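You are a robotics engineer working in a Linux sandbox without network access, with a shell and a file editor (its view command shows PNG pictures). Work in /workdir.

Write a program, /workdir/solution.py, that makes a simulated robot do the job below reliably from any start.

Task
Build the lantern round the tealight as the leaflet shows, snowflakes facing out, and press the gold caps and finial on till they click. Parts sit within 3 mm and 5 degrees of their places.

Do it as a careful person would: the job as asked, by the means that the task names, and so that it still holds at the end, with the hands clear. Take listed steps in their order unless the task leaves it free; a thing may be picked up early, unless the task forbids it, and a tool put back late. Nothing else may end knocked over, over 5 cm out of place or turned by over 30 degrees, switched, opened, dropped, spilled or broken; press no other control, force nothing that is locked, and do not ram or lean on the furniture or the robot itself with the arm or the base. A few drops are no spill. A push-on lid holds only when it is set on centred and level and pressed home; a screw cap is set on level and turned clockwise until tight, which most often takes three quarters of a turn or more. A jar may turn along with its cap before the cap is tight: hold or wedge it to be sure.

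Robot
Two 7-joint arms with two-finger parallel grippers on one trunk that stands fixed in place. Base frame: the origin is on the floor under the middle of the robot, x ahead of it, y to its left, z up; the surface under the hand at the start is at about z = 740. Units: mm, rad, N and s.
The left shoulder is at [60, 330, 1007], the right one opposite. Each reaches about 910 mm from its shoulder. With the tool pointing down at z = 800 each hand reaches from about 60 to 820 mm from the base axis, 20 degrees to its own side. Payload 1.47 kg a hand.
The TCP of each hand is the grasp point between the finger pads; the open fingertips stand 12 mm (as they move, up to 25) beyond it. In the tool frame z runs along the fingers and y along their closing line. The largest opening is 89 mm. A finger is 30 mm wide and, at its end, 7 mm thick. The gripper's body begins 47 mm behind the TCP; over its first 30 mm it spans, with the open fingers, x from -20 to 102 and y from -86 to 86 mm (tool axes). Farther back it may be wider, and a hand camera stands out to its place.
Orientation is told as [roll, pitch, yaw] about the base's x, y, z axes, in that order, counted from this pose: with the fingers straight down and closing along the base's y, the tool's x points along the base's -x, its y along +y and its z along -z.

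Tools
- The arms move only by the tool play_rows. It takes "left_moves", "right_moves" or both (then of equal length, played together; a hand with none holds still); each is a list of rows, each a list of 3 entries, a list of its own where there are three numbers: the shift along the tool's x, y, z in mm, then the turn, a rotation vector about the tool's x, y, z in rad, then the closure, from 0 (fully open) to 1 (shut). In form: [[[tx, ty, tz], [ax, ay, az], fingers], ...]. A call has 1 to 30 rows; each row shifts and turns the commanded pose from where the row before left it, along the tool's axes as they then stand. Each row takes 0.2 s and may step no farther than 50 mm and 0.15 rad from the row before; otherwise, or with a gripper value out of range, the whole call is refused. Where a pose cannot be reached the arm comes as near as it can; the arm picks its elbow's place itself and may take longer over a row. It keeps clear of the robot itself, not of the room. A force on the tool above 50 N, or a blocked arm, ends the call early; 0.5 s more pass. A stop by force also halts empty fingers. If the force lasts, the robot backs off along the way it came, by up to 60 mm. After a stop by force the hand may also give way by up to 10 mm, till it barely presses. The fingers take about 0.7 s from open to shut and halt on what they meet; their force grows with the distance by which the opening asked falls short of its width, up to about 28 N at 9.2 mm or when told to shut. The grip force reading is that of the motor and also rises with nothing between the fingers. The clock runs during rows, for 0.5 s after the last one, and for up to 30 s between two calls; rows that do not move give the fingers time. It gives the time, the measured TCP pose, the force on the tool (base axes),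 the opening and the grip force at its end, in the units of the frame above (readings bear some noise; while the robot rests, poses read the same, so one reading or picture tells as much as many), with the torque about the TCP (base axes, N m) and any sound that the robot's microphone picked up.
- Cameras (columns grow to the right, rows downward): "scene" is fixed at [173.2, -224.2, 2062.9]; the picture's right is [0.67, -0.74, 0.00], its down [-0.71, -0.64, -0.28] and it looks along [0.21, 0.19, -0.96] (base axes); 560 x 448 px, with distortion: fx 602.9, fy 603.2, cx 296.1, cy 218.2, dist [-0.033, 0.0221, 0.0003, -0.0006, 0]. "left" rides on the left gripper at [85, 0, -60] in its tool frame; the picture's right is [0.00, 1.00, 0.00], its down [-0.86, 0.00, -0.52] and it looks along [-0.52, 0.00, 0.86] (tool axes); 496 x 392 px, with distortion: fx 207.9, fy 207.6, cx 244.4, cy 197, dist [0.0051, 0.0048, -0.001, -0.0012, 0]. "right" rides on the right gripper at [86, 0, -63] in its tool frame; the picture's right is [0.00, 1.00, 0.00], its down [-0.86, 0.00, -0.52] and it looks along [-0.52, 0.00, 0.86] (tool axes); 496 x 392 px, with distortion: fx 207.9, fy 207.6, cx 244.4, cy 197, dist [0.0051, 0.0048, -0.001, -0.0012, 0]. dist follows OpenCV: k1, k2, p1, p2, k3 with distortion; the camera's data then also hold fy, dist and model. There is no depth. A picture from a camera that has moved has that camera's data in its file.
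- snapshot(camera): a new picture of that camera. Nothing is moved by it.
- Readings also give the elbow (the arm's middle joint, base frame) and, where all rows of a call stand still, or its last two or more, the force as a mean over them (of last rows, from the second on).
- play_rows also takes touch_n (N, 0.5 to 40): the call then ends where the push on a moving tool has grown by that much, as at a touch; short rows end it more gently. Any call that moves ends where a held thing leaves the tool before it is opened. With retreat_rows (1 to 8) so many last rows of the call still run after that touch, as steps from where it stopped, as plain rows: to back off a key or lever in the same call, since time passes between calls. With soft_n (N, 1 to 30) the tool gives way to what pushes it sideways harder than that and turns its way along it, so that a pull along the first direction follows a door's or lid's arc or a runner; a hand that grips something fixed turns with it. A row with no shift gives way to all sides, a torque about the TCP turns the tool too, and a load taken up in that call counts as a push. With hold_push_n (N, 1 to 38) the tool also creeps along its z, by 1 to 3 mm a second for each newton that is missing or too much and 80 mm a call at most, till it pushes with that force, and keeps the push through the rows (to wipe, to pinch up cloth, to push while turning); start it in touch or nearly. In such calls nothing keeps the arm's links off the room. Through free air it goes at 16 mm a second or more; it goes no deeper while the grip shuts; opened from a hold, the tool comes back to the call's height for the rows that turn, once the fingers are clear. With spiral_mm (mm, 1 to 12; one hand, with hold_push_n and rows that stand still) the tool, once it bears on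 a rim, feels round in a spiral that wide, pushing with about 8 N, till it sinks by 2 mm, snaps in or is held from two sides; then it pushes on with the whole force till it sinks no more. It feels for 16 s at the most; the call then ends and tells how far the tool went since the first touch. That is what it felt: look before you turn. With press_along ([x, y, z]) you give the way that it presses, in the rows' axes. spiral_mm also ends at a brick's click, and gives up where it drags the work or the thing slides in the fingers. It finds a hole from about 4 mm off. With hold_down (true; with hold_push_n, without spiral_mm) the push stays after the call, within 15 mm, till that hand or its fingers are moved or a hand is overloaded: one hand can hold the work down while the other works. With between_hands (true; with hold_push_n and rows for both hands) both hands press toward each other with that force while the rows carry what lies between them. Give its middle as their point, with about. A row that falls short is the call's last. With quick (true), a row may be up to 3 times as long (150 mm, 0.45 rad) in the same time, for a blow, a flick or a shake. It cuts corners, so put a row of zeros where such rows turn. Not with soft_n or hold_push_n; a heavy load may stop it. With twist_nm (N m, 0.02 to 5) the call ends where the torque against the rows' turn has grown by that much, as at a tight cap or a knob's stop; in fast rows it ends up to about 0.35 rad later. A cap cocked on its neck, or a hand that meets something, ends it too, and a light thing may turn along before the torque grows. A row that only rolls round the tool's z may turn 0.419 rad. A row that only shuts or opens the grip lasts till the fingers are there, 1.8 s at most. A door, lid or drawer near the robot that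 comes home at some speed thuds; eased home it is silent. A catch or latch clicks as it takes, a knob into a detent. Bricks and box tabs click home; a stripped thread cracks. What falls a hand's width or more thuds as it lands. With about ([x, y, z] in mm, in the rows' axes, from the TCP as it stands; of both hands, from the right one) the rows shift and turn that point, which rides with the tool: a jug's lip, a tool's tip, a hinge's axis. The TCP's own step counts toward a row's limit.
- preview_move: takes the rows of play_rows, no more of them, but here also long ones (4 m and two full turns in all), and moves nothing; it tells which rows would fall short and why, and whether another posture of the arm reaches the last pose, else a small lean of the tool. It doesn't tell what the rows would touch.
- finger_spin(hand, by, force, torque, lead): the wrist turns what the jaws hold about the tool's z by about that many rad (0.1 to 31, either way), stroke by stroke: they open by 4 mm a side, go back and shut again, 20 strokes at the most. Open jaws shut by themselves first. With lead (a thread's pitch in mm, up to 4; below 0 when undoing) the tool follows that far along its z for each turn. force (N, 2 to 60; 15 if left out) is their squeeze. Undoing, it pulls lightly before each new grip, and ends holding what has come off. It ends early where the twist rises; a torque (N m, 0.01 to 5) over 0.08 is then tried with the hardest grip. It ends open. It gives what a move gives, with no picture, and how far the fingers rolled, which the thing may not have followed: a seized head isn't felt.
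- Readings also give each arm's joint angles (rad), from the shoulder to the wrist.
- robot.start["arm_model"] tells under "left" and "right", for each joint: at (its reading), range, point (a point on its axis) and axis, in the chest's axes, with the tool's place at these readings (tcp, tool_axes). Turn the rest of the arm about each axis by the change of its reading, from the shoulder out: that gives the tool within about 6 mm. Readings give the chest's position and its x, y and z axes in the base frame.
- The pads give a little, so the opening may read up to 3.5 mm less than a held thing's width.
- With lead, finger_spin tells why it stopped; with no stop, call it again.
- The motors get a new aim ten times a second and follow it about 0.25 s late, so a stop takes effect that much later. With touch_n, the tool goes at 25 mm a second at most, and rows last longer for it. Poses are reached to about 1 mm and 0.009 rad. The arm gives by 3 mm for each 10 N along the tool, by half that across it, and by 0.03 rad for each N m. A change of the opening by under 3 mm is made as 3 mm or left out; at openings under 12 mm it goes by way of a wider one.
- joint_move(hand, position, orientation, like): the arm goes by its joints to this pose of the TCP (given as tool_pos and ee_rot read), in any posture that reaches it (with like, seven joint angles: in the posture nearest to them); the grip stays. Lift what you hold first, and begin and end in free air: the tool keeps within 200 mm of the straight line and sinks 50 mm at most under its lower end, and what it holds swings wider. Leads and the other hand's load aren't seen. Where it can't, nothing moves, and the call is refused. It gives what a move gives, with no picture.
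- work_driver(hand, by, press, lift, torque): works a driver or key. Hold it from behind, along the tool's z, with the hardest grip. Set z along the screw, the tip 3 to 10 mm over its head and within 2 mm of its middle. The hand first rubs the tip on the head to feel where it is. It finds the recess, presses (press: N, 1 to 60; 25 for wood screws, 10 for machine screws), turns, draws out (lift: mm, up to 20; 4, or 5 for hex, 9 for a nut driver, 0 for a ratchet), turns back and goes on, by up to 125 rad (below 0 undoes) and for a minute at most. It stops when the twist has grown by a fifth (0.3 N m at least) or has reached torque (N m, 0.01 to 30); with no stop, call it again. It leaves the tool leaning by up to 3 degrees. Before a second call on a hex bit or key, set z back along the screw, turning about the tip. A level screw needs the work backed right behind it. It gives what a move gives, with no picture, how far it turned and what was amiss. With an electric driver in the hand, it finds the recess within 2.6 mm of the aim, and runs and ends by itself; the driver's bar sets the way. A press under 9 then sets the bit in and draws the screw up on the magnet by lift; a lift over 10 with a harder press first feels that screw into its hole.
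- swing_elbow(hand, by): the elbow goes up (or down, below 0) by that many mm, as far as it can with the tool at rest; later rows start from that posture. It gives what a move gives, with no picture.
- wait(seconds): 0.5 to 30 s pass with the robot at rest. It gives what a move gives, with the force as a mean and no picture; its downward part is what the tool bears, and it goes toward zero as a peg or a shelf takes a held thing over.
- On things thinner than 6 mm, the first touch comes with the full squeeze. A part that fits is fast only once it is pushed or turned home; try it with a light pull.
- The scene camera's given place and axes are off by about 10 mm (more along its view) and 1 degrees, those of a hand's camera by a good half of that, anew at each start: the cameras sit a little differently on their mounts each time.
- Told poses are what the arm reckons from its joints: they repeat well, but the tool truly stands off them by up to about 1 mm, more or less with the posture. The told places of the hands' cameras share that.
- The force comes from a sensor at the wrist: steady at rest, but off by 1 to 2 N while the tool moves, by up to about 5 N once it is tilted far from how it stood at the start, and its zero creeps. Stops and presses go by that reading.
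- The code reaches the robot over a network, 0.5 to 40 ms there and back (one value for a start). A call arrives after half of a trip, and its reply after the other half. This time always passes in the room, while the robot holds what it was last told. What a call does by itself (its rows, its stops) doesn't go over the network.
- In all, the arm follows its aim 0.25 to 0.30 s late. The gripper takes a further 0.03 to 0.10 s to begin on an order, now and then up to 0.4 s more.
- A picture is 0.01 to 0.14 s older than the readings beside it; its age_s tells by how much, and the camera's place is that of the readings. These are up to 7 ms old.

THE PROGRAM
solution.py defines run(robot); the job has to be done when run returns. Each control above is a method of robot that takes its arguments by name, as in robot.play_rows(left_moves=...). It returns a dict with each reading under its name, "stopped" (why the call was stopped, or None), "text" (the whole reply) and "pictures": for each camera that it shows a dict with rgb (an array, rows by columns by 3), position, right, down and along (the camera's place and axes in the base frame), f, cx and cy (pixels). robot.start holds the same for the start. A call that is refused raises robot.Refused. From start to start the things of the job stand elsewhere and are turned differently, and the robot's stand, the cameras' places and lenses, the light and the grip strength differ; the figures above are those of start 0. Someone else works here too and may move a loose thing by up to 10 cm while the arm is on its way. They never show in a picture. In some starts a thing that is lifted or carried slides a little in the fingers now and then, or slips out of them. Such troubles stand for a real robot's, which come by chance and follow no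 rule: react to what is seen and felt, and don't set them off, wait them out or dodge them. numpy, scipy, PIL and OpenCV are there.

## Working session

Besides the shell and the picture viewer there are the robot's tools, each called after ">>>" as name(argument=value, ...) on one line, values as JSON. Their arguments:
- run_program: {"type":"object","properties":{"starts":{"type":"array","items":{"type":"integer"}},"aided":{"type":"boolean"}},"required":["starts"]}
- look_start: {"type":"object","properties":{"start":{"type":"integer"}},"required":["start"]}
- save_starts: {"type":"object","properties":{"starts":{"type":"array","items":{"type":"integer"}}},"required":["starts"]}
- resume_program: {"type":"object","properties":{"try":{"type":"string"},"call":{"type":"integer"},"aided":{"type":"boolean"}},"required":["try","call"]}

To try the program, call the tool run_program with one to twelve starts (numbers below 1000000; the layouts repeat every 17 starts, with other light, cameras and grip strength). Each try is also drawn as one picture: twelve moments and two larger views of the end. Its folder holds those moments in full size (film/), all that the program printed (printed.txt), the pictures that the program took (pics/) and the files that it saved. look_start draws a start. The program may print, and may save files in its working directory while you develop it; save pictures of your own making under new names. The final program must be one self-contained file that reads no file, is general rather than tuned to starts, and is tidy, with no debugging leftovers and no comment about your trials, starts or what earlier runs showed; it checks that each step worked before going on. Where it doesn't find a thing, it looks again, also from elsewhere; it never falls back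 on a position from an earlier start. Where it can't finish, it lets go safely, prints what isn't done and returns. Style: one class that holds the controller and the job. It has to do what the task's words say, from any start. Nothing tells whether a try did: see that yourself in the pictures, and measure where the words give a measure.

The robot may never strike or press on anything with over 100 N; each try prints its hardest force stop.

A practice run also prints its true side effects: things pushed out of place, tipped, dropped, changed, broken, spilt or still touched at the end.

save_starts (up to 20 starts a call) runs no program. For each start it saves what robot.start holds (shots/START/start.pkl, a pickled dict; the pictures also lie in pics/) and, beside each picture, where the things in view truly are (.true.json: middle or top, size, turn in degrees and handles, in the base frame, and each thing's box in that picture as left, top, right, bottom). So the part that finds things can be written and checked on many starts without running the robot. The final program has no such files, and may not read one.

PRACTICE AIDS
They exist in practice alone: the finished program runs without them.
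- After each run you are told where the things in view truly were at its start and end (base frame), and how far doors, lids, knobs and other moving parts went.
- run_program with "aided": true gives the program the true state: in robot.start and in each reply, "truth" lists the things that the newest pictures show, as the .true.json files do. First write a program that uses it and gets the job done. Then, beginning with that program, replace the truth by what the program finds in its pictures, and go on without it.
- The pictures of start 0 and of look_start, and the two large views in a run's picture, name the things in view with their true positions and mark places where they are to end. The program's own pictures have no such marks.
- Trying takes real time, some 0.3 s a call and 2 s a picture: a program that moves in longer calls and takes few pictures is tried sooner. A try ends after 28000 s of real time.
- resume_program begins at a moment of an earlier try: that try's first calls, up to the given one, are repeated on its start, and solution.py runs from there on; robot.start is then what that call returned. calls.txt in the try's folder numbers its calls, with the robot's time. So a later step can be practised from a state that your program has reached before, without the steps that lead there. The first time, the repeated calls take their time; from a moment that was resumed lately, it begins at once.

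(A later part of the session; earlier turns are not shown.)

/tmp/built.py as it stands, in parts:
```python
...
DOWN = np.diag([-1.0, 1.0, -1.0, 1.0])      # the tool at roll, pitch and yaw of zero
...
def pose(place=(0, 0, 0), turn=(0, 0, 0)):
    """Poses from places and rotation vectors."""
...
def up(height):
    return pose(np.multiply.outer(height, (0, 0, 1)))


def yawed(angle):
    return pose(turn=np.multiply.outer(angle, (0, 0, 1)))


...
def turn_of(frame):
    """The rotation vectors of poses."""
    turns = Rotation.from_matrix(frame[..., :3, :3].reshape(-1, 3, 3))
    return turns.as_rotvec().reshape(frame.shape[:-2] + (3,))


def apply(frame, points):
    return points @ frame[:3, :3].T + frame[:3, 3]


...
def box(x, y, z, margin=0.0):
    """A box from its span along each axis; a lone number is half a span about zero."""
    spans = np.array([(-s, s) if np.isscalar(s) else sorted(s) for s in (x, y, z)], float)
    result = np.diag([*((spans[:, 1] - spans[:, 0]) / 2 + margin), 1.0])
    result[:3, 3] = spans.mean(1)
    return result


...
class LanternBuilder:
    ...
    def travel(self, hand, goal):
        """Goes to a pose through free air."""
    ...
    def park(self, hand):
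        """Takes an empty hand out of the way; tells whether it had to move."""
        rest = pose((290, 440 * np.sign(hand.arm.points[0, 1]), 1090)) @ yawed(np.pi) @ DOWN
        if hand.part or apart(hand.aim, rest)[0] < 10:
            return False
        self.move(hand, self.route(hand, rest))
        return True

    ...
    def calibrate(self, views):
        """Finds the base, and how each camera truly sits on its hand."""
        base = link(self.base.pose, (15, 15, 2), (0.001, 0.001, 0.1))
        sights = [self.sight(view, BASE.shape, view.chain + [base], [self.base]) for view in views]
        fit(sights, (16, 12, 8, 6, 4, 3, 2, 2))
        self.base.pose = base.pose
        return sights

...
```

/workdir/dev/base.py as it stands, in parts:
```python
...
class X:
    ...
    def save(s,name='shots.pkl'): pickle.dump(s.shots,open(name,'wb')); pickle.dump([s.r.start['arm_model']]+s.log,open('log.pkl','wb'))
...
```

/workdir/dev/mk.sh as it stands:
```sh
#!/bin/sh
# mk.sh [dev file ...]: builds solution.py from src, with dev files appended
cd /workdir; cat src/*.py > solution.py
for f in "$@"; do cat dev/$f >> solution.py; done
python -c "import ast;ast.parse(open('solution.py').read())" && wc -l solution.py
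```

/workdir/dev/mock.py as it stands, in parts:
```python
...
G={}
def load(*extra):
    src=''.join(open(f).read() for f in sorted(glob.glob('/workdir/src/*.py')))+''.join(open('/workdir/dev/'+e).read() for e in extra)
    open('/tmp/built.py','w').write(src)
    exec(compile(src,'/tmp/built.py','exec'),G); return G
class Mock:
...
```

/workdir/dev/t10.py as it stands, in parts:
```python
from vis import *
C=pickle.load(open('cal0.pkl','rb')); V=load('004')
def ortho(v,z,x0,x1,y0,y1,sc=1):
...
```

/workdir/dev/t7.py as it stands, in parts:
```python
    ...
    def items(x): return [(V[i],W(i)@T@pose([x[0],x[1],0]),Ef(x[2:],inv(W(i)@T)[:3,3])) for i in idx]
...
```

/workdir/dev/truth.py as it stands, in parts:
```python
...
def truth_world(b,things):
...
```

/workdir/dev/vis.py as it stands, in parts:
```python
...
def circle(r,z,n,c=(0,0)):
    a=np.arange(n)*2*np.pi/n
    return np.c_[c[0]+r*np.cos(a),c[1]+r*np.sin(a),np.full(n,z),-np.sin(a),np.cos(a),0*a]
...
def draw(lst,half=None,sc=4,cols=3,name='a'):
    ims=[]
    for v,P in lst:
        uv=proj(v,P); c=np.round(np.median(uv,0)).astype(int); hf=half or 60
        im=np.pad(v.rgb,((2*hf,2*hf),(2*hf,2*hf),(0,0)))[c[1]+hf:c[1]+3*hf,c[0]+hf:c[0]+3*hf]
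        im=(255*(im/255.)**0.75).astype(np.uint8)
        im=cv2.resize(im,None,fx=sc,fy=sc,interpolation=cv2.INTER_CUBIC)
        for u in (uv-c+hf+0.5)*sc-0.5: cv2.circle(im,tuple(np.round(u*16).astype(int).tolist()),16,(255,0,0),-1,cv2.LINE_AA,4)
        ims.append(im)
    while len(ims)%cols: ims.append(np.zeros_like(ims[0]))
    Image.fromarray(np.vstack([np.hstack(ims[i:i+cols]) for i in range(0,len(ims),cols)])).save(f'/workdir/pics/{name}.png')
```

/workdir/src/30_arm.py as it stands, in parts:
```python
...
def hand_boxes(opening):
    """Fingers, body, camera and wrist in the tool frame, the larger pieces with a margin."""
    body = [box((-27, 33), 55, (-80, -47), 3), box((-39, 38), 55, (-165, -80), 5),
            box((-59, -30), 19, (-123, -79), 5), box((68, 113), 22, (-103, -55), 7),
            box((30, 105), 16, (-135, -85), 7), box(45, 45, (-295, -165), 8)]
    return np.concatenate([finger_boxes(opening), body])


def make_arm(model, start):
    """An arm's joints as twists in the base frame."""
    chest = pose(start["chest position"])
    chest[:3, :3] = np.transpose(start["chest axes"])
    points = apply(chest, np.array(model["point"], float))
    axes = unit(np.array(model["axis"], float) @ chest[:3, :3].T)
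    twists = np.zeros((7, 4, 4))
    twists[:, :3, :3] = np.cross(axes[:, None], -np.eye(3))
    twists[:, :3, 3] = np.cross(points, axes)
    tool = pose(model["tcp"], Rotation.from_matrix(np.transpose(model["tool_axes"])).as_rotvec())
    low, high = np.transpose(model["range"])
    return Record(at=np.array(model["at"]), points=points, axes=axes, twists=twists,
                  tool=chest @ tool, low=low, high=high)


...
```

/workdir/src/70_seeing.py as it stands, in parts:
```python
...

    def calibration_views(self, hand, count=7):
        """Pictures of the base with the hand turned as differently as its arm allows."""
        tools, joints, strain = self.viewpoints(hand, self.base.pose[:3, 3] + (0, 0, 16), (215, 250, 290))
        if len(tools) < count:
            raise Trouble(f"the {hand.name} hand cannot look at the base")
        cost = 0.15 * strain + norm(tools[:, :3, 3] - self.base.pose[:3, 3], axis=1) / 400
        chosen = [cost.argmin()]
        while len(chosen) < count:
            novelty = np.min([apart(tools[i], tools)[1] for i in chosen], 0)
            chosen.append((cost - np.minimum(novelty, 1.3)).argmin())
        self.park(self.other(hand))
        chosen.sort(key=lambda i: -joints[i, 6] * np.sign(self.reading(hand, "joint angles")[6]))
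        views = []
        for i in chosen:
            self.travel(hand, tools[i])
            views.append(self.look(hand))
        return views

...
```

```bash
cd /workdir; python - <<'E'
p='src/30_arm.py'; s=open(p).read()
s=s.replace('''    body = [box((-27, 33), 55, (-80, -47), 3), box((-39, 38), 55, (-165, -80), 5),
            box((-59, -30), 19, (-123, -79), 5), box((68, 113), 22, (-103, -55), 7),
            box((30, 105), 16, (-135, -85), 7), box(45, 45, (-295, -165), 8)]
''','''    body = [box((-27, 33), 55, (-80, -47), 3), box((-33, 35), 55, (-120, -80), 3),
            box((-39, 38), 55, (-165, -120), 5), box((-59, -30), 19, (-123, -79), 5),
            box((68, 113), 22, (-103, -55), 7), box((30, 105), 16, (-135, -85), 7),
            box(45, 45, (-295, -165), 8)]
''')
open(p,'w').write(s)
p='src/70_seeing.py'; s=open(p).read()
s=s.replace('''    def calibration_views(''','''    def survey(self, hand):
        """Pictures of a hand's half of the table from high up."""
        side, views = np.sign(hand.arm.points[0, 1]), []
        for x, y, turn in ((440, 130, -1), (590, 320, -1), (600, 170, 1), (450, 380, 1)):
            goal = pose((x, y * side, 1085)) @ yawed(-turn * side * np.pi / 2) @ DOWN
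            self.travel(hand, goal)
            views.append(self.look(hand))
        self.park(hand)
        return views

    def calibration_views(''')
open(p,'w').write(s)
E
cat > dev/collect.py <<'E'

import pickle
np.set_printoptions(precision=2,suppress=True,linewidth=200)
class Dev(LanternBuilder):
    def __init__(s,r):
        super().__init__(r); s.saved=[]; s.truth={}
        s.note(r.start)
    def note(s,r):
        for t in r.get('truth') or []:
            s.truth[(t['name'],)+tuple(np.round(np.array(t['centre'])/12))]=t
    def look(s,hand):
        snap=s.robot.snapshot; got={}
        class P:
            def snapshot(_,camera): got['r']=snap(camera=camera); return got['r']
        real,s.robot=s.robot,P()
        v=super().look(hand); s.robot=real
        r=got['r']; s.note(r)
        s.saved.append(dict(hand=hand.name,pic=r['pictures'][hand.name],truth=r.get('truth'),state={k:x for k,x in s.state.items() if k not in('pictures','truth','text')}))
        return v
def run(robot):
    b=Dev(robot); L,R=b.hands
    keep=b.furniture
    b.furniture=np.concatenate([keep,[box((250,1000),700,(740,900))]])
    b.park(L); b.survey(R); b.survey(L)
    b.furniture=keep
    truth_world(b,list(b.truth.values()))
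    for t in b.truth.values():
        if t['name']=='lantern base': print(t,b.base.pose[:3,3])
    for h in (R,L): b.calibration_views(h)
    b.park(L)
    pickle.dump(dict(start=robot.start,views=b.saved,truth=list(b.truth.values())),open('data.pkl','wb'))
E
cd dev; cat > t.py <<'E'
from mock import *
globals().update(load('truth.py','collect.py'))
def things(k):
    seen={}
    for c in ['scene','left','right']:
        for t in json.load(open(f'/workdir/shots/{k}/pics/000_{c}.true.json'))['things']: seen[(t['name'],tuple(t['centre']))]=t
    return list(seen.values())
import os; os.chdir('/tmp')
for k in range(17):
    m=Mock(k); m.snapshot=lambda camera:{'pictures':m.start['pictures'],'truth':things(k)}
    try: run(m); print(k,round(m.st['time']),end='; ')
    except Trouble as e: print(k,e)
E
python t.py; ./mk.sh truth.py collect.py
```

```text
0 101; 1 86; 2 97; 3 99; 4 104; 5 100; 6 97; 7 101; 8 97; 9 89; 10 99; 11 92; 12 98; 13 103; 14 98; 15 97; 16 96; 873 solution.py
```

>>> run_program(starts=[0,1], aided=true)

```text
start 0: the program ran to its end; ended at 115 s after 56 calls; force stops 0; side effects: none; picture: runs/010_start0/film.png
truly, at the start (base frame, mm): battery tealight middle [392.0, -3.0, 765.0], turned -79.0 degrees; grooved post middle [405.0, 280.0, 798.0], turned -90.0 degrees; snowflake panel middle [539.0, 255.0, 798.0], turned -90.0 degrees; grooved post middle [405.0, 225.0, 798.0], turned -90.0 degrees; snowflake panel middle [539.0, 140.0, 798.0], turned -90.0 degrees; grooved post middle [405.0, 170.0, 798.0], turned -90.0 degrees; snowflake panel middle [629.0, 255.0, 798.0], turned -90.0 degrees; grooved post middle [405.0, 115.0, 798.0], turned -90.0 degrees; snowflake panel middle [629.0, 140.0, 798.0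], turned -90.0 degrees; crown frame middle [605.0, -180.0, 759.0], turned -90.0 degrees; lantern roof middle [605.0, -310.0, 774.0], turned -90.0 degrees; corner cap middle [409.0, -353.0, 756.0], turned 128.0 degrees; corner cap middle [698.0, -123.0, 748.0], turned -25.0 degrees; corner cap middle [341.0, -117.0, 748.0], turned -80.0 degrees; corner cap middle [395.0, -305.0, 756.0], turned -90.0 degrees; pointed finial middle [451.0, -303.0, 758.0], turned 38.0 degrees
truly, at the end (base frame, mm): battery tealight middle [392.0, -3.0, 765.0], turned -79.0 degrees; grooved post middle [405.0, 280.0, 798.0], turned -90.0 degrees; snowflake panel middle [539.0, 255.0, 798.0], turned -90.0 degrees; grooved post middle [405.0, 225.0, 798.0], turned -90.0 degrees; snowflake panel middle [539.0, 140.0, 798.0], turned -90.0 degrees; grooved post middle [405.0, 170.0, 798.0], turned -90.0 degrees; snowflake panel middle [629.0, 255.0, 798.0], turned -90.0 degrees; grooved post middle [405.0, 115.0, 798.0], turned -90.0 degrees; snowflake panel middle [629.0, 140.0, 798.0], turned -90.0 degrees; crown frame middle [605.0, -180.0, 759.0], turned -90.0 degrees; lantern roof middle [605.0, -310.0, 774.0], turned -90.0 degrees; corner cap middle [409.0, -353.0, 756.0], turned 128.0 degrees; corner cap middle [698.0, -123.0, 748.0], turned -25.0 degrees; corner cap middle [341.0, -117.0, 748.0], turned -80.0 degrees; corner cap middle [395.0, -305.0, 756.0], turned -90.0 degrees; pointed finial middle [451.0, -303.0, 758.0], turned 38.0 degrees

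start 1: the program ran to its end; ended at 100 s after 55 calls; force stops 0; side effects: none; picture: runs/010_start1/film.png
truly, at the start (base frame, mm): battery tealight middle [545.0, -97.0, 765.0], turned 72.0 degrees; grooved post middle [555.0, 130.0, 798.0], turned -90.0 degrees; snowflake panel middle [689.0, 105.0, 798.0], turned -90.0 degrees; grooved post middle [555.0, 75.0, 798.0], turned -90.0 degrees; snowflake panel middle [689.0, -10.0, 798.0], turned -90.0 degrees; grooved post middle [555.0, 20.0, 798.0], turned -90.0 degrees; snowflake panel middle [779.0, 105.0, 798.0], turned -90.0 degrees; grooved post middle [555.0, -35.0, 798.0], turned -90.0 degrees; snowflake panel middle [779.0, -10.0, 798.0], turned -90.0 degrees; crown frame middle [755.0, -330.0, 759.0], turned -90.0 degrees; lantern roof middle [755.0, -460.0, 774.0], turned -90.0 degrees; corner cap middle [689.0, -493.0, 756.0], turned 81.0 degrees; corner cap middle [605.0, -477.0, 756.0], turned -43.0 degrees; corner cap middle [550.0, -346.0, 756.0], turned 66.0 degrees; corner cap middle [545.0, -455.0, 756.0], turned -90.0 degrees; pointed finial middle [648.0, -254.0, 758.0], turned 160.0 degrees
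truly, at the end (base frame, mm): battery tealight middle [545.0, -97.0, 765.0], turned 72.0 degrees; grooved post middle [555.0, 130.0, 798.0], turned -90.0 degrees; snowflake panel middle [689.0, 105.0, 798.0], turned -90.0 degrees; grooved post middle [555.0, 75.0, 798.0], turned -90.0 degrees; snowflake panel middle [689.0, -10.0, 798.0], turned -90.0 degrees; grooved post middle [555.0, 20.0, 798.0], turned -90.0 degrees; snowflake panel middle [779.0, 105.0, 798.0], turned -90.0 degrees; grooved post middle [555.0, -35.0, 798.0], turned -90.0 degrees; snowflake panel middle [779.0, -10.0, 798.0], turned -90.0 degrees; crown frame middle [755.0, -330.0, 759.0], turned -90.0 degrees; lantern roof middle [755.0, -460.0, 774.0], turned -90.0 degrees; corner cap middle [689.0, -493.0, 756.0], turned 81.0 degrees; corner cap middle [605.0, -477.0, 756.0], turned -43.0 degrees; corner cap middle [550.0, -346.0, 756.0], turned 66.0 degrees; corner cap middle [545.0, -455.0, 756.0], turned -90.0 degrees; pointed finial middle [648.0, -254.0, 758.0], turned 160.0 degrees
```

```bash
cd /workdir; ls runs; ls -la runs/010*/ | head
```

```text
002_start0
003_start0
004_start0
005_start0
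006_start0
007_start0
008_start0
009_start0
010_start0
010_start1
runs/010_start0/:
total 15800
drwxr-xr-x  4 agent agent     4096 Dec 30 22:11 .
drwxr-xr-x 12 agent agent     4096 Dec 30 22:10 ..
-rw-r--r--  1 agent agent     1105 Jan  1  1970 calls.txt
-rw-r--r--  1 agent agent 14843564 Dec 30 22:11 data.pkl
drwxr-xr-x  2 agent agent     4096 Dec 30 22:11 film
-rw-r--r--  1 agent agent  1265725 Jan  1  1970 film.png
drwxr-xr-x  2 agent agent     4096 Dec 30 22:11 pics
-rw-r--r--  1 agent agent        0 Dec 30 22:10 printed.txt
```

```bash
cd /workdir/dev; cat > data.py <<'E'
from mock import *
import cv2
from PIL import Image
class Replay:
    def __init__(s,start): s.start=start
    def snapshot(s,camera): return {'pictures':{camera:s.pic}}
def replay(path,cls='LanternBuilder'):
    d=pickle.load(open(glob.glob(f'/workdir/runs/{path}')[0]+'/data.pkl','rb'))
    r=Replay(d['start']); b=G[cls](r); views=[]
    for v in d['views']:
        b.state=v['state']; r.pic=v['pic']; w=b.look(b.hands[v['hand']=='right']); w.rgb=v['pic']['rgb']; w.raw=v; views.append(w)
    return b,views,d
def sheet(ims,cols,sc=1,name='a'):
    ims=[cv2.resize(i,None,fx=sc,fy=sc,interpolation=cv2.INTER_CUBIC if sc>1 else cv2.INTER_AREA) if sc!=1 else i for i in ims]
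    H=max(i.shape[0] for i in ims);W=max(i.shape[1] for i in ims)
    ims=[np.pad(i,((0,H-i.shape[0]),(0,W-i.shape[1]),(0,0))) for i in ims]
    while len(ims)%cols: ims.append(np.zeros_like(ims[0]))
    Image.fromarray(np.vstack([np.hstack(ims[i:i+cols]) for i in range(0,len(ims),cols)])).save(f'/workdir/pics/{name}.png')
def drawn(sights,half=60,sc=4,tag='',centre=None,dots=True):
    v=sights[0].view; U=[];S=[]
    for s in sights:
        T=G['chained'](s.chain); sh=G['outline'](v,s.shape,T,s.covers)
        U.append(G['project'](v,G['apply'](T,s.shape.points[sh]))); sup=getattr(s,'support',[])
        S.append(sup if len(sup)==len(sh) else np.zeros(len(sh),bool))
    s=sights[0]; c=G['project'](v,G['apply'](G['chained'](s.chain),s.shape.points)).mean(0) if centre is None else np.array(centre)
    c=np.clip(np.round(c),0,[495,391]).astype(int); U=np.vstack(U); S=np.hstack(S)
    im=np.pad((255*v.image.clip(0,1)**(0.75/2.2)).astype(np.uint8),((half,half),(half,half),(0,0)))[c[1]:c[1]+2*half,c[0]:c[0]+2*half]
    im=cv2.resize(im,None,fx=sc,fy=sc,interpolation=cv2.INTER_CUBIC)
    if dots:
      for u,ok in zip((U-c+half+0.5)*sc-0.5,S): cv2.circle(im,tuple(np.round(u*16).astype(int).tolist()),14,(0,255,0) if ok else (255,0,0),-1,cv2.LINE_AA,4)
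    cv2.putText(im,str(tag),(4,14),0,0.45,(255,255,0),1)
    return im
E
cat > t.py <<'E'
from data import *
globals().update(load('truth.py'))
b,views,d=replay('010_start0')
sheet([v.rgb for v in views[:8]],4,0.9)
for v in views[:12]:
    p=v.raw['pic']; print(apply(inv(v.tool),np.array(p['position'])),end=' ')
for run in ('010_start0','010_start1'):
    b,views,d=replay(run); truth_world(b,d['truth']); true=b.base.pose.copy()
    b.base.pose=true@pose((6,-7,0),(0,0,0.04)); b.parts=[b.base]; b.holders=b.holders[:0]
    S=b.calibrate(views[8:])
    print('\nbase',(inv(true)@b.base.pose)[:3,3],turn_of(b.base.pose)*1000,[round(s.support.mean(),2) for s in S])
    for h in b.hands: print(inv(h.camera.pose)[:3,3],inv(h.camera.prior)[:3,3],h.camera.spread[:3],h.camera.spread[3:]*1000)
    print(np.array([np.r_[v.chain[1].pose[:3,3],turn_of(v.chain[1].pose)*1000] for v in views[8:]]).std(0))
c=pickle.load(open('cal0.pkl','rb')); print({k:v[:3,3] for k,v in c.items()})
E
python t.py
```

```text
[ 86.07   0.1  -64.87] [ 86.07  -0.02 -64.77] [ 86.43   0.1  -64.63] [ 86.6   -0.32 -64.6 ] [ 84.65   0.6  -60.76] [ 84.54   0.08 -60.56] [ 84.82  -0.15 -60.43] [ 84.62  -0.15 -61.03] [ 87.02  -0.25 -64.77] [ 85.57   0.45 -64.77] [ 86.88   0.83 -64.73] [ 86.03  -0.57 -64.32] 
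base [0.24 0.23 0.32] [ 0.17 -0.27  0.54] [np.float64(0.98), np.float64(0.83), np.float64(0.96), np.float64(0.9), np.float64(0.84), np.float64(0.84), np.float64(0.87), np.float64(0.82), np.float64(0.84), np.float64(0.82), np.float64(0.79), np.float64(0.9), np.float64(0.84), np.float64(0.86)]
[ 92.92  -3.59 -75.71] [ 85.     0.08 -60.4 ] [0.3  0.31 0.35] [1.81 1.78 2.54]
[ 85.57   2.52 -66.07] [ 85.9  -0.3 -64.7] [0.29 0.31 0.35] [1.76 1.71 2.56]
[0.18 0.15 0.19 0.49 0.47 0.24]

base [ 0.58  0.76 -0.01] [-0.19 -0.23  1.35] [np.float64(0.85), np.float64(0.83), np.float64(0.81), np.float64(0.97), np.float64(0.83), np.float64(0.99), np.float64(0.83), np.float64(0.84), np.float64(0.86), np.float64(0.99), np.float64(0.96), np.float64(0.88), np.float64(0.84), np.float64(0.84)]
[ 86.49  -5.63 -55.73] [ 86.17  -0.5  -63.47] [0.3  0.32 0.47] [1.79 1.68 3.01]
[ 82.3    3.68 -61.68] [ 86.17   0.2  -65.17] [0.3  0.31 0.43] [1.71 1.69 2.93]
[0.11 0.19 0.15 0.55 0.24 0.22]
{'right': array([ 85.72,   2.7 , -65.67]), 'left': array([ 92.87,  -3.5 , -74.74])}
```

View /workdir/pics/a.png

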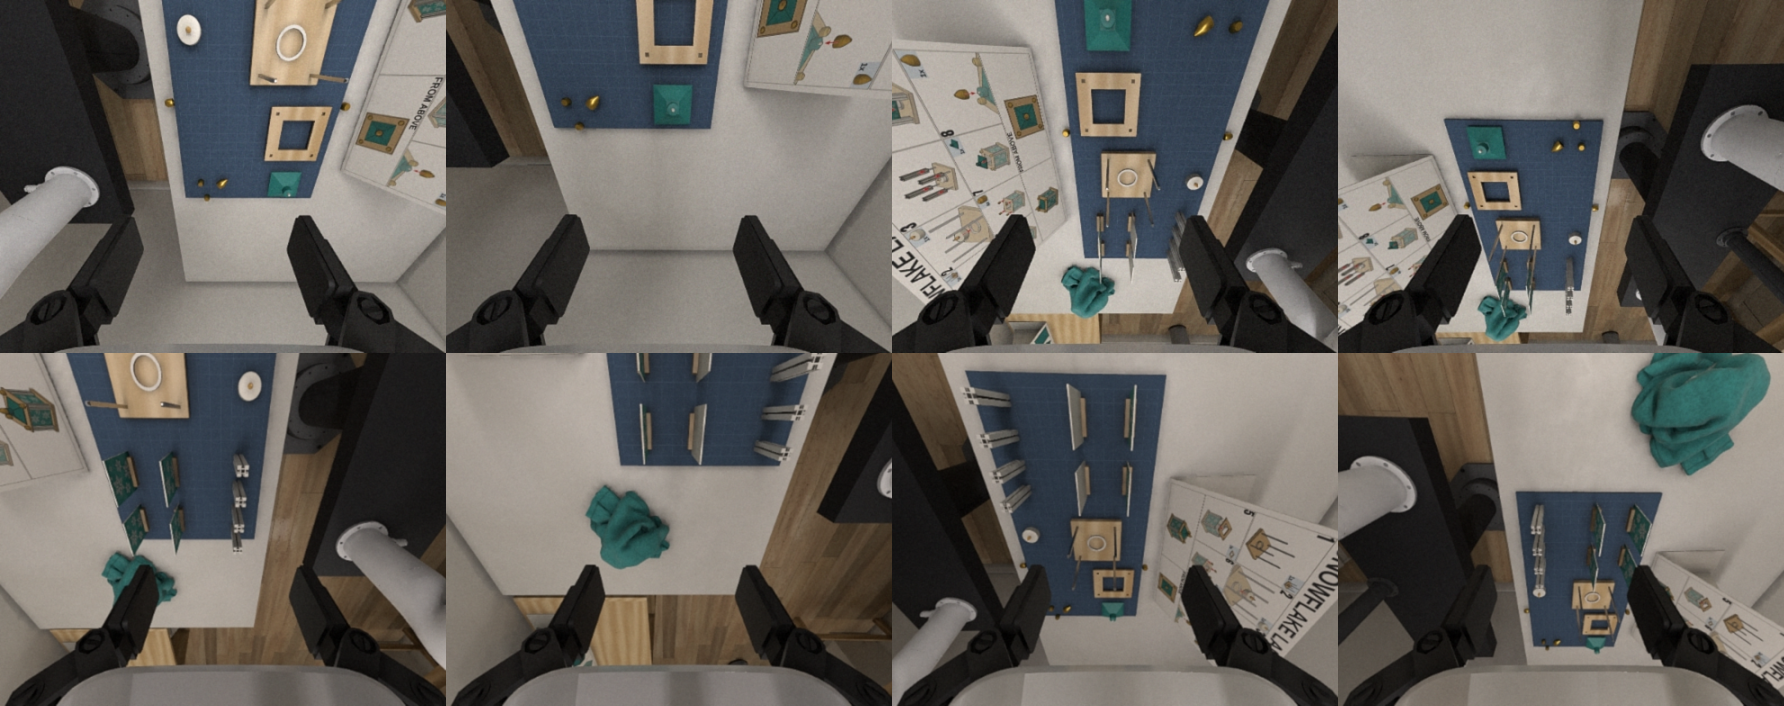

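```bash
cd /workdir; sed -i 's/((440, 130, -1), (590, 320, -1), (600, 170, 1), (450, 380, 1))/((440, 90, -1), (600, 250, -1), (600, 150, 1), (450, 370, 1))/' src/70_seeing.py; dev/mk.sh truth.py collect.py
```

```text
873 solution.py
```

>>> run_program(starts=[2,3,4,5,6,7,8,9], aided=true)

```text
start 2: the program ran to its end; ended at 108 s after 54 calls; force stops 0; side effects: none; picture: runs/011_start2/film.png
truly, at the start (base frame, mm): battery tealight middle [489.0, 15.0, 765.0], turned 104.0 degrees; grooved post middle [405.0, 180.0, 798.0], turned -90.0 degrees; snowflake panel middle [539.0, 155.0, 798.0], turned -90.0 degrees; grooved post middle [405.0, 125.0, 798.0], turned -90.0 degrees; snowflake panel middle [539.0, 40.0, 798.0], turned -90.0 degrees; grooved post middle [405.0, 70.0, 798.0], turned -90.0 degrees; snowflake panel middle [629.0, 155.0, 798.0], turned -90.0 degrees; grooved post middle [405.0, 15.0, 798.0], turned -90.0 degrees; snowflake panel middle [629.0, 40.0, 798.0], turned -90.0 degrees; crown frame middle [605.0, -280.0, 759.0], turned -90.0 degrees; lantern roof middle [605.0, -410.0, 774.0], turned -90.0 degrees; corner cap middle [334.0, 51.0, 748.0], turned -92.0 degrees; corner cap middle [461.0, -342.0, 756.0], turned 28.0 degrees; corner cap middle [355.0, -448.0, 756.0], turned -59.0 degrees; corner cap middle [395.0, -405.0, 756.0], turned -90.0 degrees; pointed finial middle [721.0, -345.0, 749.0], turned 26.0 degrees
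truly, at the end (base frame, mm): battery tealight middle [489.0, 15.0, 765.0], turned 104.0 degrees; snowflake panel middle [539.0, 155.0, 798.0], turned -90.0 degrees; snowflake panel middle [539.0, 40.0, 798.0], turned -90.0 degrees; grooved post middle [405.0, 70.0, 798.0], turned -90.0 degrees; snowflake panel middle [629.0, 155.0, 798.0], turned -90.0 degrees; grooved post middle [405.0, 15.0, 798.0], turned -90.0 degrees; snowflake panel middle [629.0, 40.0, 798.0], turned -90.0 degrees; crown frame middle [605.0, -280.0, 759.0], turned -90.0 degrees; lantern roof middle [605.0, -410.0, 774.0], turned -90.0 degrees; corner cap middle [461.0, -342.0, 756.0], turned 28.0 degrees; corner cap middle [355.0, -448.0, 756.0], turned -59.0 degrees; corner cap middle [395.0, -405.0, 756.0], turned -90.0 degrees; pointed finial middle [721.0, -345.0, 749.0], turned 26.0 degrees

start 3: the program ran to its end; ended at 111 s after 54 calls; force stops 0; side effects: none; picture: runs/011_start3/film.png
truly, at the start (base frame, mm): battery tealight middle [358.0, -98.0, 765.0], turned -105.0 degrees; grooved post middle [355.0, 180.0, 798.0], turned -90.0 degrees; snowflake panel middle [489.0, 155.0, 798.0], turned -90.0 degrees; grooved post middle [355.0, 125.0, 798.0], turned -90.0 degrees; snowflake panel middle [489.0, 40.0, 798.0], turned -90.0 degrees; grooved post middle [355.0, 70.0, 798.0], turned -90.0 degrees; snowflake panel middle [579.0, 155.0, 798.0], turned -90.0 degrees; grooved post middle [355.0, 15.0, 798.0], turned -90.0 degrees; snowflake panel middle [579.0, 40.0, 798.0], turned -90.0 degrees; crown frame middle [538.0, -285.0, 759.0], turned -174.0 degrees; lantern roof middle [555.0, -410.0, 774.0], turned -90.0 degrees; corner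 cap middle [320.0, 21.0, 756.0], turned 150.0 degrees; corner cap middle [427.0, -270.0, 756.0], turned -11.0 degrees; corner cap middle [319.0, -334.0, 756.0], turned 103.0 degrees; corner cap middle [345.0, -405.0, 756.0], turned -90.0 degrees; pointed finial middle [601.0, -49.0, 758.0], turned -165.0 degrees
truly, at the end (base frame, mm): battery tealight middle [358.0, -98.0, 765.0], turned -105.0 degrees; grooved post middle [355.0, 180.0, 798.0], turned -90.0 degrees; snowflake panel middle [489.0, 155.0, 798.0], turned -90.0 degrees; grooved post middle [355.0, 125.0, 798.0], turned -90.0 degrees; snowflake panel middle [489.0, 40.0, 798.0], turned -90.0 degrees; grooved post middle [355.0, 70.0, 798.0], turned -90.0 degrees; snowflake panel middle [579.0, 155.0, 798.0], turned -90.0 degrees; grooved post middle [355.0, 15.0, 798.0], turned -90.0 degrees; snowflake panel middle [579.0, 40.0, 798.0], turned -90.0 degrees; crown frame middle [538.0, -285.0, 759.0], turned -174.0 degrees; lantern roof middle [555.0, -410.0, 774.0], turned -90.0 degrees; corner cap middle [320.0, 21.0, 756.0], turned 150.0 degrees; corner cap middle [427.0, -270.0, 756.0], turned -11.0 degrees; corner cap middle [319.0, -334.0, 756.0], turned 103.0 degrees; corner cap middle [345.0, -405.0, 756.0], turned -90.0 degrees; pointed finial middle [601.0, -49.0, 758.0], turned -165.0 degrees

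start 4: the program ran to its end; ended at 116 s after 57 calls; force stops 0; side effects: none; picture: runs/011_start4/film.png
truly, at the start (base frame, mm): battery tealight middle [439.0, -152.0, 765.0], turned -138.0 degrees; grooved post middle [455.0, 180.0, 798.0], turned -90.0 degrees; snowflake panel middle [589.0, 155.0, 798.0], turned -90.0 degrees; grooved post middle [455.0, 125.0, 798.0], turned -90.0 degrees; snowflake panel middle [589.0, 40.0, 798.0], turned -90.0 degrees; grooved post middle [455.0, 70.0, 798.0], turned -90.0 degrees; snowflake panel middle [679.0, 155.0, 798.0], turned -90.0 degrees; grooved post middle [455.0, 15.0, 798.0], turned -90.0 degrees; snowflake panel middle [679.0, 40.0, 798.0], turned -90.0 degrees; crown frame middle [655.0, -280.0, 759.0], turned -90.0 degrees; lantern roof middle [655.0, -410.0, 774.0], turned -90.0 degrees; corner cap middle [407.0, -415.0, 756.0], turned 123.0 degrees; corner cap middle [511.0, -194.0, 756.0], turned -61.0 degrees; corner cap middle [727.0, -395.0, 756.0], turned -1.0 degrees; corner cap middle [445.0, -405.0, 756.0], turned -90.0 degrees; pointed finial middle [497.0, -473.0, 750.0], turned -164.0 degrees
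truly, at the end (base frame, mm): battery tealight middle [439.0, -152.0, 765.0], turned -138.0 degrees; grooved post middle [455.0, 180.0, 798.0], turned -90.0 degrees; snowflake panel middle [589.0, 155.0, 798.0], turned -90.0 degrees; grooved post middle [455.0, 125.0, 798.0], turned -90.0 degrees; snowflake panel middle [589.0, 40.0, 798.0], turned -90.0 degrees; grooved post middle [455.0, 70.0, 798.0], turned -90.0 degrees; snowflake panel middle [679.0, 155.0, 798.0], turned -90.0 degrees; grooved post middle [455.0, 15.0, 798.0], turned -90.0 degrees; snowflake panel middle [679.0, 40.0, 798.0], turned -90.0 degrees; crown frame middle [655.0, -280.0, 759.0], turned -90.0 degrees; lantern roof middle [655.0, -410.0, 774.0], turned -90.0 degrees; corner cap middle [407.0, -415.0, 756.0], turned 123.0 degrees; corner cap middle [511.0, -194.0, 756.0], turned -61.0 degrees; corner cap middle [727.0, -395.0, 756.0], turned -1.0 degrees; corner cap middle [445.0, -405.0, 756.0], turned -90.0 degrees; pointed finial middle [497.0, -473.0, 750.0], turned -164.0 degrees
{'name': 'lantern base', 'centre': [610.0, -120.0, 814.0], 'size': [124.0, 124.0, 132.0], 'yaw': -90.0, 'tilt': 0, 'foot_top_z': [748.0, 880.0]} [ 610. -120.  748.]

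start 5: the program ran to its end; ended at 113 s after 55 calls; force stops 0; side effects: none; picture: runs/011_start5/film.png
truly, at the start (base frame, mm): battery tealight middle [385.0, -112.0, 765.0], turned 111.0 degrees; grooved post middle [405.0, 230.0, 798.0], turned -90.0 degrees; snowflake panel middle [539.0, 205.0, 798.0], turned -90.0 degrees; grooved post middle [405.0, 175.0, 798.0], turned -90.0 degrees; snowflake panel middle [539.0, 90.0, 798.0], turned -90.0 degrees; grooved post middle [405.0, 120.0, 798.0], turned -90.0 degrees; snowflake panel middle [629.0, 205.0, 798.0], turned -90.0 degrees; grooved post middle [405.0, 65.0, 798.0], turned -90.0 degrees; snowflake panel middle [629.0, 90.0, 798.0], turned -90.0 degrees; crown frame middle [638.0, -211.0, 756.0], turned 95.0 degrees; lantern roof middle [605.0, -360.0, 774.0], turned -90.0 degrees; corner cap middle [435.0, -155.0, 756.0], turned 110.0 degrees; corner cap middle [420.0, -274.0, 756.0], turned 127.0 degrees; corner cap middle [361.0, -384.0, 756.0], turned 0.0 degrees; corner cap middle [395.0, -355.0, 756.0], turned -90.0 degrees; pointed finial middle [489.0, -235.0, 758.0], turned -27.0 degrees
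truly, at the end (base frame, mm): battery tealight middle [385.0, -112.0, 765.0], turned 111.0 degrees; grooved post middle [405.0, 230.0, 798.0], turned -90.0 degrees; snowflake panel middle [539.0, 205.0, 798.0], turned -90.0 degrees; grooved post middle [405.0, 175.0, 798.0], turned -90.0 degrees; snowflake panel middle [539.0, 90.0, 798.0], turned -90.0 degrees; grooved post middle [405.0, 120.0, 798.0], turned -90.0 degrees; snowflake panel middle [629.0, 205.0, 798.0], turned -90.0 degrees; grooved post middle [405.0, 65.0, 798.0], turned -90.0 degrees; snowflake panel middle [629.0, 90.0, 798.0], turned -90.0 degrees; crown frame middle [638.0, -211.0, 756.0], turned 95.0 degrees; lantern roof middle [605.0, -360.0, 774.0], turned -90.0 degrees; corner cap middle [435.0, -155.0, 756.0], turned 110.0 degrees; corner cap middle [420.0, -274.0, 756.0], turned 127.0 degrees; corner cap middle [361.0, -384.0, 756.0], turned 0.0 degrees; corner cap middle [395.0, -355.0, 756.0], turned -90.0 degrees; pointed finial middle [489.0, -235.0, 758.0], turned -27.0 degrees

start 6: the program ran to its end; ended at 108 s after 54 calls; force stops 0; side effects: none; picture: runs/011_start6/film.png
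truly, at the start (base frame, mm): battery tealight middle [443.0, -52.0, 765.0], turned 88.0 degrees; grooved post middle [455.0, 230.0, 798.0], turned -90.0 degrees; snowflake panel middle [589.0, 205.0, 798.0], turned -90.0 degrees; grooved post middle [455.0, 175.0, 798.0], turned -90.0 degrees; snowflake panel middle [589.0, 90.0, 798.0], turned -90.0 degrees; grooved post middle [455.0, 120.0, 798.0], turned -90.0 degrees; snowflake panel middle [679.0, 205.0, 798.0], turned -90.0 degrees; grooved post middle [455.0, 65.0, 798.0], turned -90.0 degrees; snowflake panel middle [679.0, 90.0, 798.0], turned -90.0 degrees; crown frame middle [684.0, -214.0, 758.0], turned -13.0 degrees; lantern roof middle [655.0, -360.0, 774.0], turned -90.0 degrees; corner cap middle [385.0, -299.0, 748.0], turned 78.0 degrees; corner cap middle [720.0, -396.0, 756.0], turned -106.0 degrees; corner cap middle [513.0, -333.0, 756.0], turned -20.0 degrees; corner cap middle [445.0, -355.0, 756.0], turned -90.0 degrees; pointed finial middle [410.0, -98.0, 758.0], turned 110.0 degrees
truly, at the end (base frame, mm): battery tealight middle [443.0, -52.0, 765.0], turned 88.0 degrees; grooved post middle [455.0, 230.0, 798.0], turned -90.0 degrees; snowflake panel middle [589.0, 205.0, 798.0], turned -90.0 degrees; grooved post middle [455.0, 175.0, 798.0], turned -90.0 degrees; snowflake panel middle [589.0, 90.0, 798.0], turned -90.0 degrees; grooved post middle [455.0, 120.0, 798.0], turned -90.0 degrees; snowflake panel middle [679.0, 205.0, 798.0], turned -90.0 degrees; grooved post middle [455.0, 65.0, 798.0], turned -90.0 degrees; snowflake panel middle [679.0, 90.0, 798.0], turned -90.0 degrees; crown frame middle [684.0, -214.0, 758.0], turned -13.0 degrees; lantern roof middle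 [655.0, -360.0, 774.0], turned -90.0 degrees; corner cap middle [385.0, -299.0, 748.0], turned 78.0 degrees; corner cap middle [720.0, -396.0, 756.0], turned -106.0 degrees; corner cap middle [513.0, -333.0, 756.0], turned -20.0 degrees; corner cap middle [445.0, -355.0, 756.0], turned -90.0 degrees; pointed finial middle [410.0, -98.0, 758.0], turned 110.0 degrees

start 7: the program ran to its end; ended at 111 s after 54 calls; force stops 0; side effects: none; picture: runs/011_start7/film.png
truly, at the start (base frame, mm): battery tealight middle [510.0, -70.0, 765.0], turned -90.0 degrees; grooved post middle [505.0, 230.0, 798.0], turned -90.0 degrees; snowflake panel middle [639.0, 205.0, 798.0], turned -90.0 degrees; grooved post middle [505.0, 175.0, 798.0], turned -90.0 degrees; snowflake panel middle [639.0, 90.0, 798.0], turned -90.0 degrees; grooved post middle [505.0, 120.0, 798.0], turned -90.0 degrees; snowflake panel middle [729.0, 205.0, 798.0], turned -90.0 degrees; grooved post middle [505.0, 65.0, 798.0], turned -90.0 degrees; snowflake panel middle [729.0, 90.0, 798.0], turned -90.0 degrees; crown frame middle [705.0, -230.0, 759.0], turned -90.0 degrees; lantern roof middle [705.0, -360.0, 774.0], turned -90.0 degrees; corner cap middle [483.0, -10.0, 756.0], turned 109.0 degrees; corner cap middle [546.0, -185.0, 756.0], turned 92.0 degrees; corner cap middle [614.0, -180.0, 756.0], turned -88.0 degrees; corner cap middle [495.0, -355.0, 756.0], turned -90.0 degrees; pointed finial middle [510.0, -123.0, 758.0], turned -132.0 degrees
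truly, at the end (base frame, mm): battery tealight middle [510.0, -70.0, 765.0], turned -90.0 degrees; grooved post middle [505.0, 230.0, 798.0], turned -90.0 degrees; snowflake panel middle [639.0, 205.0, 798.0], turned -90.0 degrees; grooved post middle [505.0, 175.0, 798.0], turned -90.0 degrees; snowflake panel middle [639.0, 90.0, 798.0], turned -90.0 degrees; grooved post middle [505.0, 120.0, 798.0], turned -90.0 degrees; snowflake panel middle [729.0, 205.0, 798.0], turned -90.0 degrees; grooved post middle [505.0, 65.0, 798.0], turned -90.0 degrees; snowflake panel middle [729.0, 90.0, 798.0], turned -90.0 degrees; crown frame middle [705.0, -230.0, 759.0], turned -90.0 degrees; lantern roof middle [705.0, -360.0, 774.0], turned -90.0 degrees; corner cap middle [483.0, -10.0, 756.0], turned 109.0 degrees; corner cap middle [546.0, -185.0, 756.0], turned 92.0 degrees; corner cap middle [614.0, -180.0, 756.0], turned -88.0 degrees; pointed finial middle [510.0, -123.0, 758.0], turned -132.0 degrees

start 8: the program ran to its end; ended at 108 s after 54 calls; force stops 0; side effects: none; picture: runs/011_start8/film.png
truly, at the start (base frame, mm): battery tealight middle [632.0, 70.0, 765.0], turned -64.0 degrees; grooved post middle [455.0, 230.0, 798.0], turned -90.0 degrees; snowflake panel middle [589.0, 205.0, 798.0], turned -90.0 degrees; grooved post middle [455.0, 175.0, 798.0], turned -90.0 degrees; snowflake panel middle [589.0, 90.0, 798.0], turned -90.0 degrees; grooved post middle [455.0, 120.0, 798.0], turned -90.0 degrees; snowflake panel middle [679.0, 205.0, 798.0], turned -90.0 degrees; grooved post middle [455.0, 65.0, 798.0], turned -90.0 degrees; snowflake panel middle [679.0, 90.0, 798.0], turned -90.0 degrees; crown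 frame middle [654.0, -247.0, 759.0], turned 91.0 degrees; lantern roof middle [655.0, -360.0, 774.0], turned -90.0 degrees; corner cap middle [750.0, -89.0, 748.0], turned -88.0 degrees; corner cap middle [410.0, -98.0, 756.0], turned 127.0 degrees; corner cap middle [751.0, -299.0, 748.0], turned -2.0 degrees; corner cap middle [445.0, -355.0, 756.0], turned -90.0 degrees; pointed finial middle [732.0, -50.0, 758.0], turned 23.0 degrees
truly, at the end (base frame, mm): battery tealight middle [632.0, 70.0, 765.0], turned -64.0 degrees; grooved post middle [455.0, 230.0, 798.0], turned -90.0 degrees; snowflake panel middle [589.0, 205.0, 798.0], turned -90.0 degrees; grooved post middle [455.0, 175.0, 798.0], turned -90.0 degrees; snowflake panel middle [589.0, 90.0, 798.0], turned -90.0 degrees; grooved post middle [455.0, 120.0, 798.0], turned -90.0 degrees; snowflake panel middle [679.0, 205.0, 798.0], turned -90.0 degrees; grooved post middle [455.0, 65.0, 798.0], turned -90.0 degrees; snowflake panel middle [679.0, 90.0, 798.0], turned -90.0 degrees; crown frame middle [654.0, -247.0, 759.0], turned 91.0 degrees; lantern roof middle [655.0, -360.0, 774.0], turned -90.0 degrees; corner cap middle [750.0, -89.0, 748.0], turned -88.0 degrees; corner cap middle [410.0, -98.0, 756.0], turned 127.0 degrees; corner cap middle [751.0, -299.0, 748.0], turned -2.0 degrees; corner cap middle [445.0, -355.0, 756.0], turned -90.0 degrees; pointed finial middle [732.0, -50.0, 758.0], turned 23.0 degrees

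start 9: the program ran to its end; ended at 101 s after 55 calls; force stops 0; side effects: none; picture: runs/011_start9/film.png
truly, at the start (base frame, mm): battery tealight middle [649.0, 32.0, 765.0], turned -152.0 degrees; grooved post middle [555.0, 180.0, 798.0], turned -90.0 degrees; snowflake panel middle [689.0, 155.0, 798.0], turned -90.0 degrees; grooved post middle [555.0, 125.0, 798.0], turned -90.0 degrees; snowflake panel middle [689.0, 40.0, 798.0], turned -90.0 degrees; grooved post middle [555.0, 70.0, 798.0], turned -90.0 degrees; snowflake panel middle [779.0, 155.0, 798.0], turned -90.0 degrees; grooved post middle [555.0, 15.0, 798.0], turned -90.0 degrees; snowflake panel middle [779.0, 40.0, 798.0], turned -90.0 degrees; crown frame middle [755.0, -280.0, 759.0], turned -90.0 degrees; lantern roof middle [755.0, -410.0, 774.0], turned -90.0 degrees; corner cap middle [519.0, -301.0, 756.0], turned 90.0 degrees; corner cap middle [509.0, -402.0, 756.0], turned 173.0 degrees; corner cap middle [810.0, -134.0, 756.0], turned 85.0 degrees; corner cap middle [545.0, -405.0, 756.0], turned -90.0 degrees; pointed finial middle [644.0, -264.0, 758.0], turned 54.0 degrees
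truly, at the end (base frame, mm): battery tealight middle [649.0, 32.0, 765.0], turned -152.0 degrees; snowflake panel middle [689.0, 155.0, 798.0], turned -90.0 degrees; snowflake panel middle [689.0, 40.0, 798.0], turned -90.0 degrees; snowflake panel middle [779.0, 155.0, 798.0], turned -90.0 degrees; snowflake panel middle [779.0, 40.0, 798.0], turned -90.0 degrees; crown frame middle [755.0, -280.0, 759.0], turned -90.0 degrees; lantern roof middle [755.0, -410.0, 774.0], turned -90.0 degrees; corner cap middle [810.0, -134.0, 756.0], turned 85.0 degrees; pointed finial middle [644.0, -264.0, 758.0], turned 54.0 degrees
```

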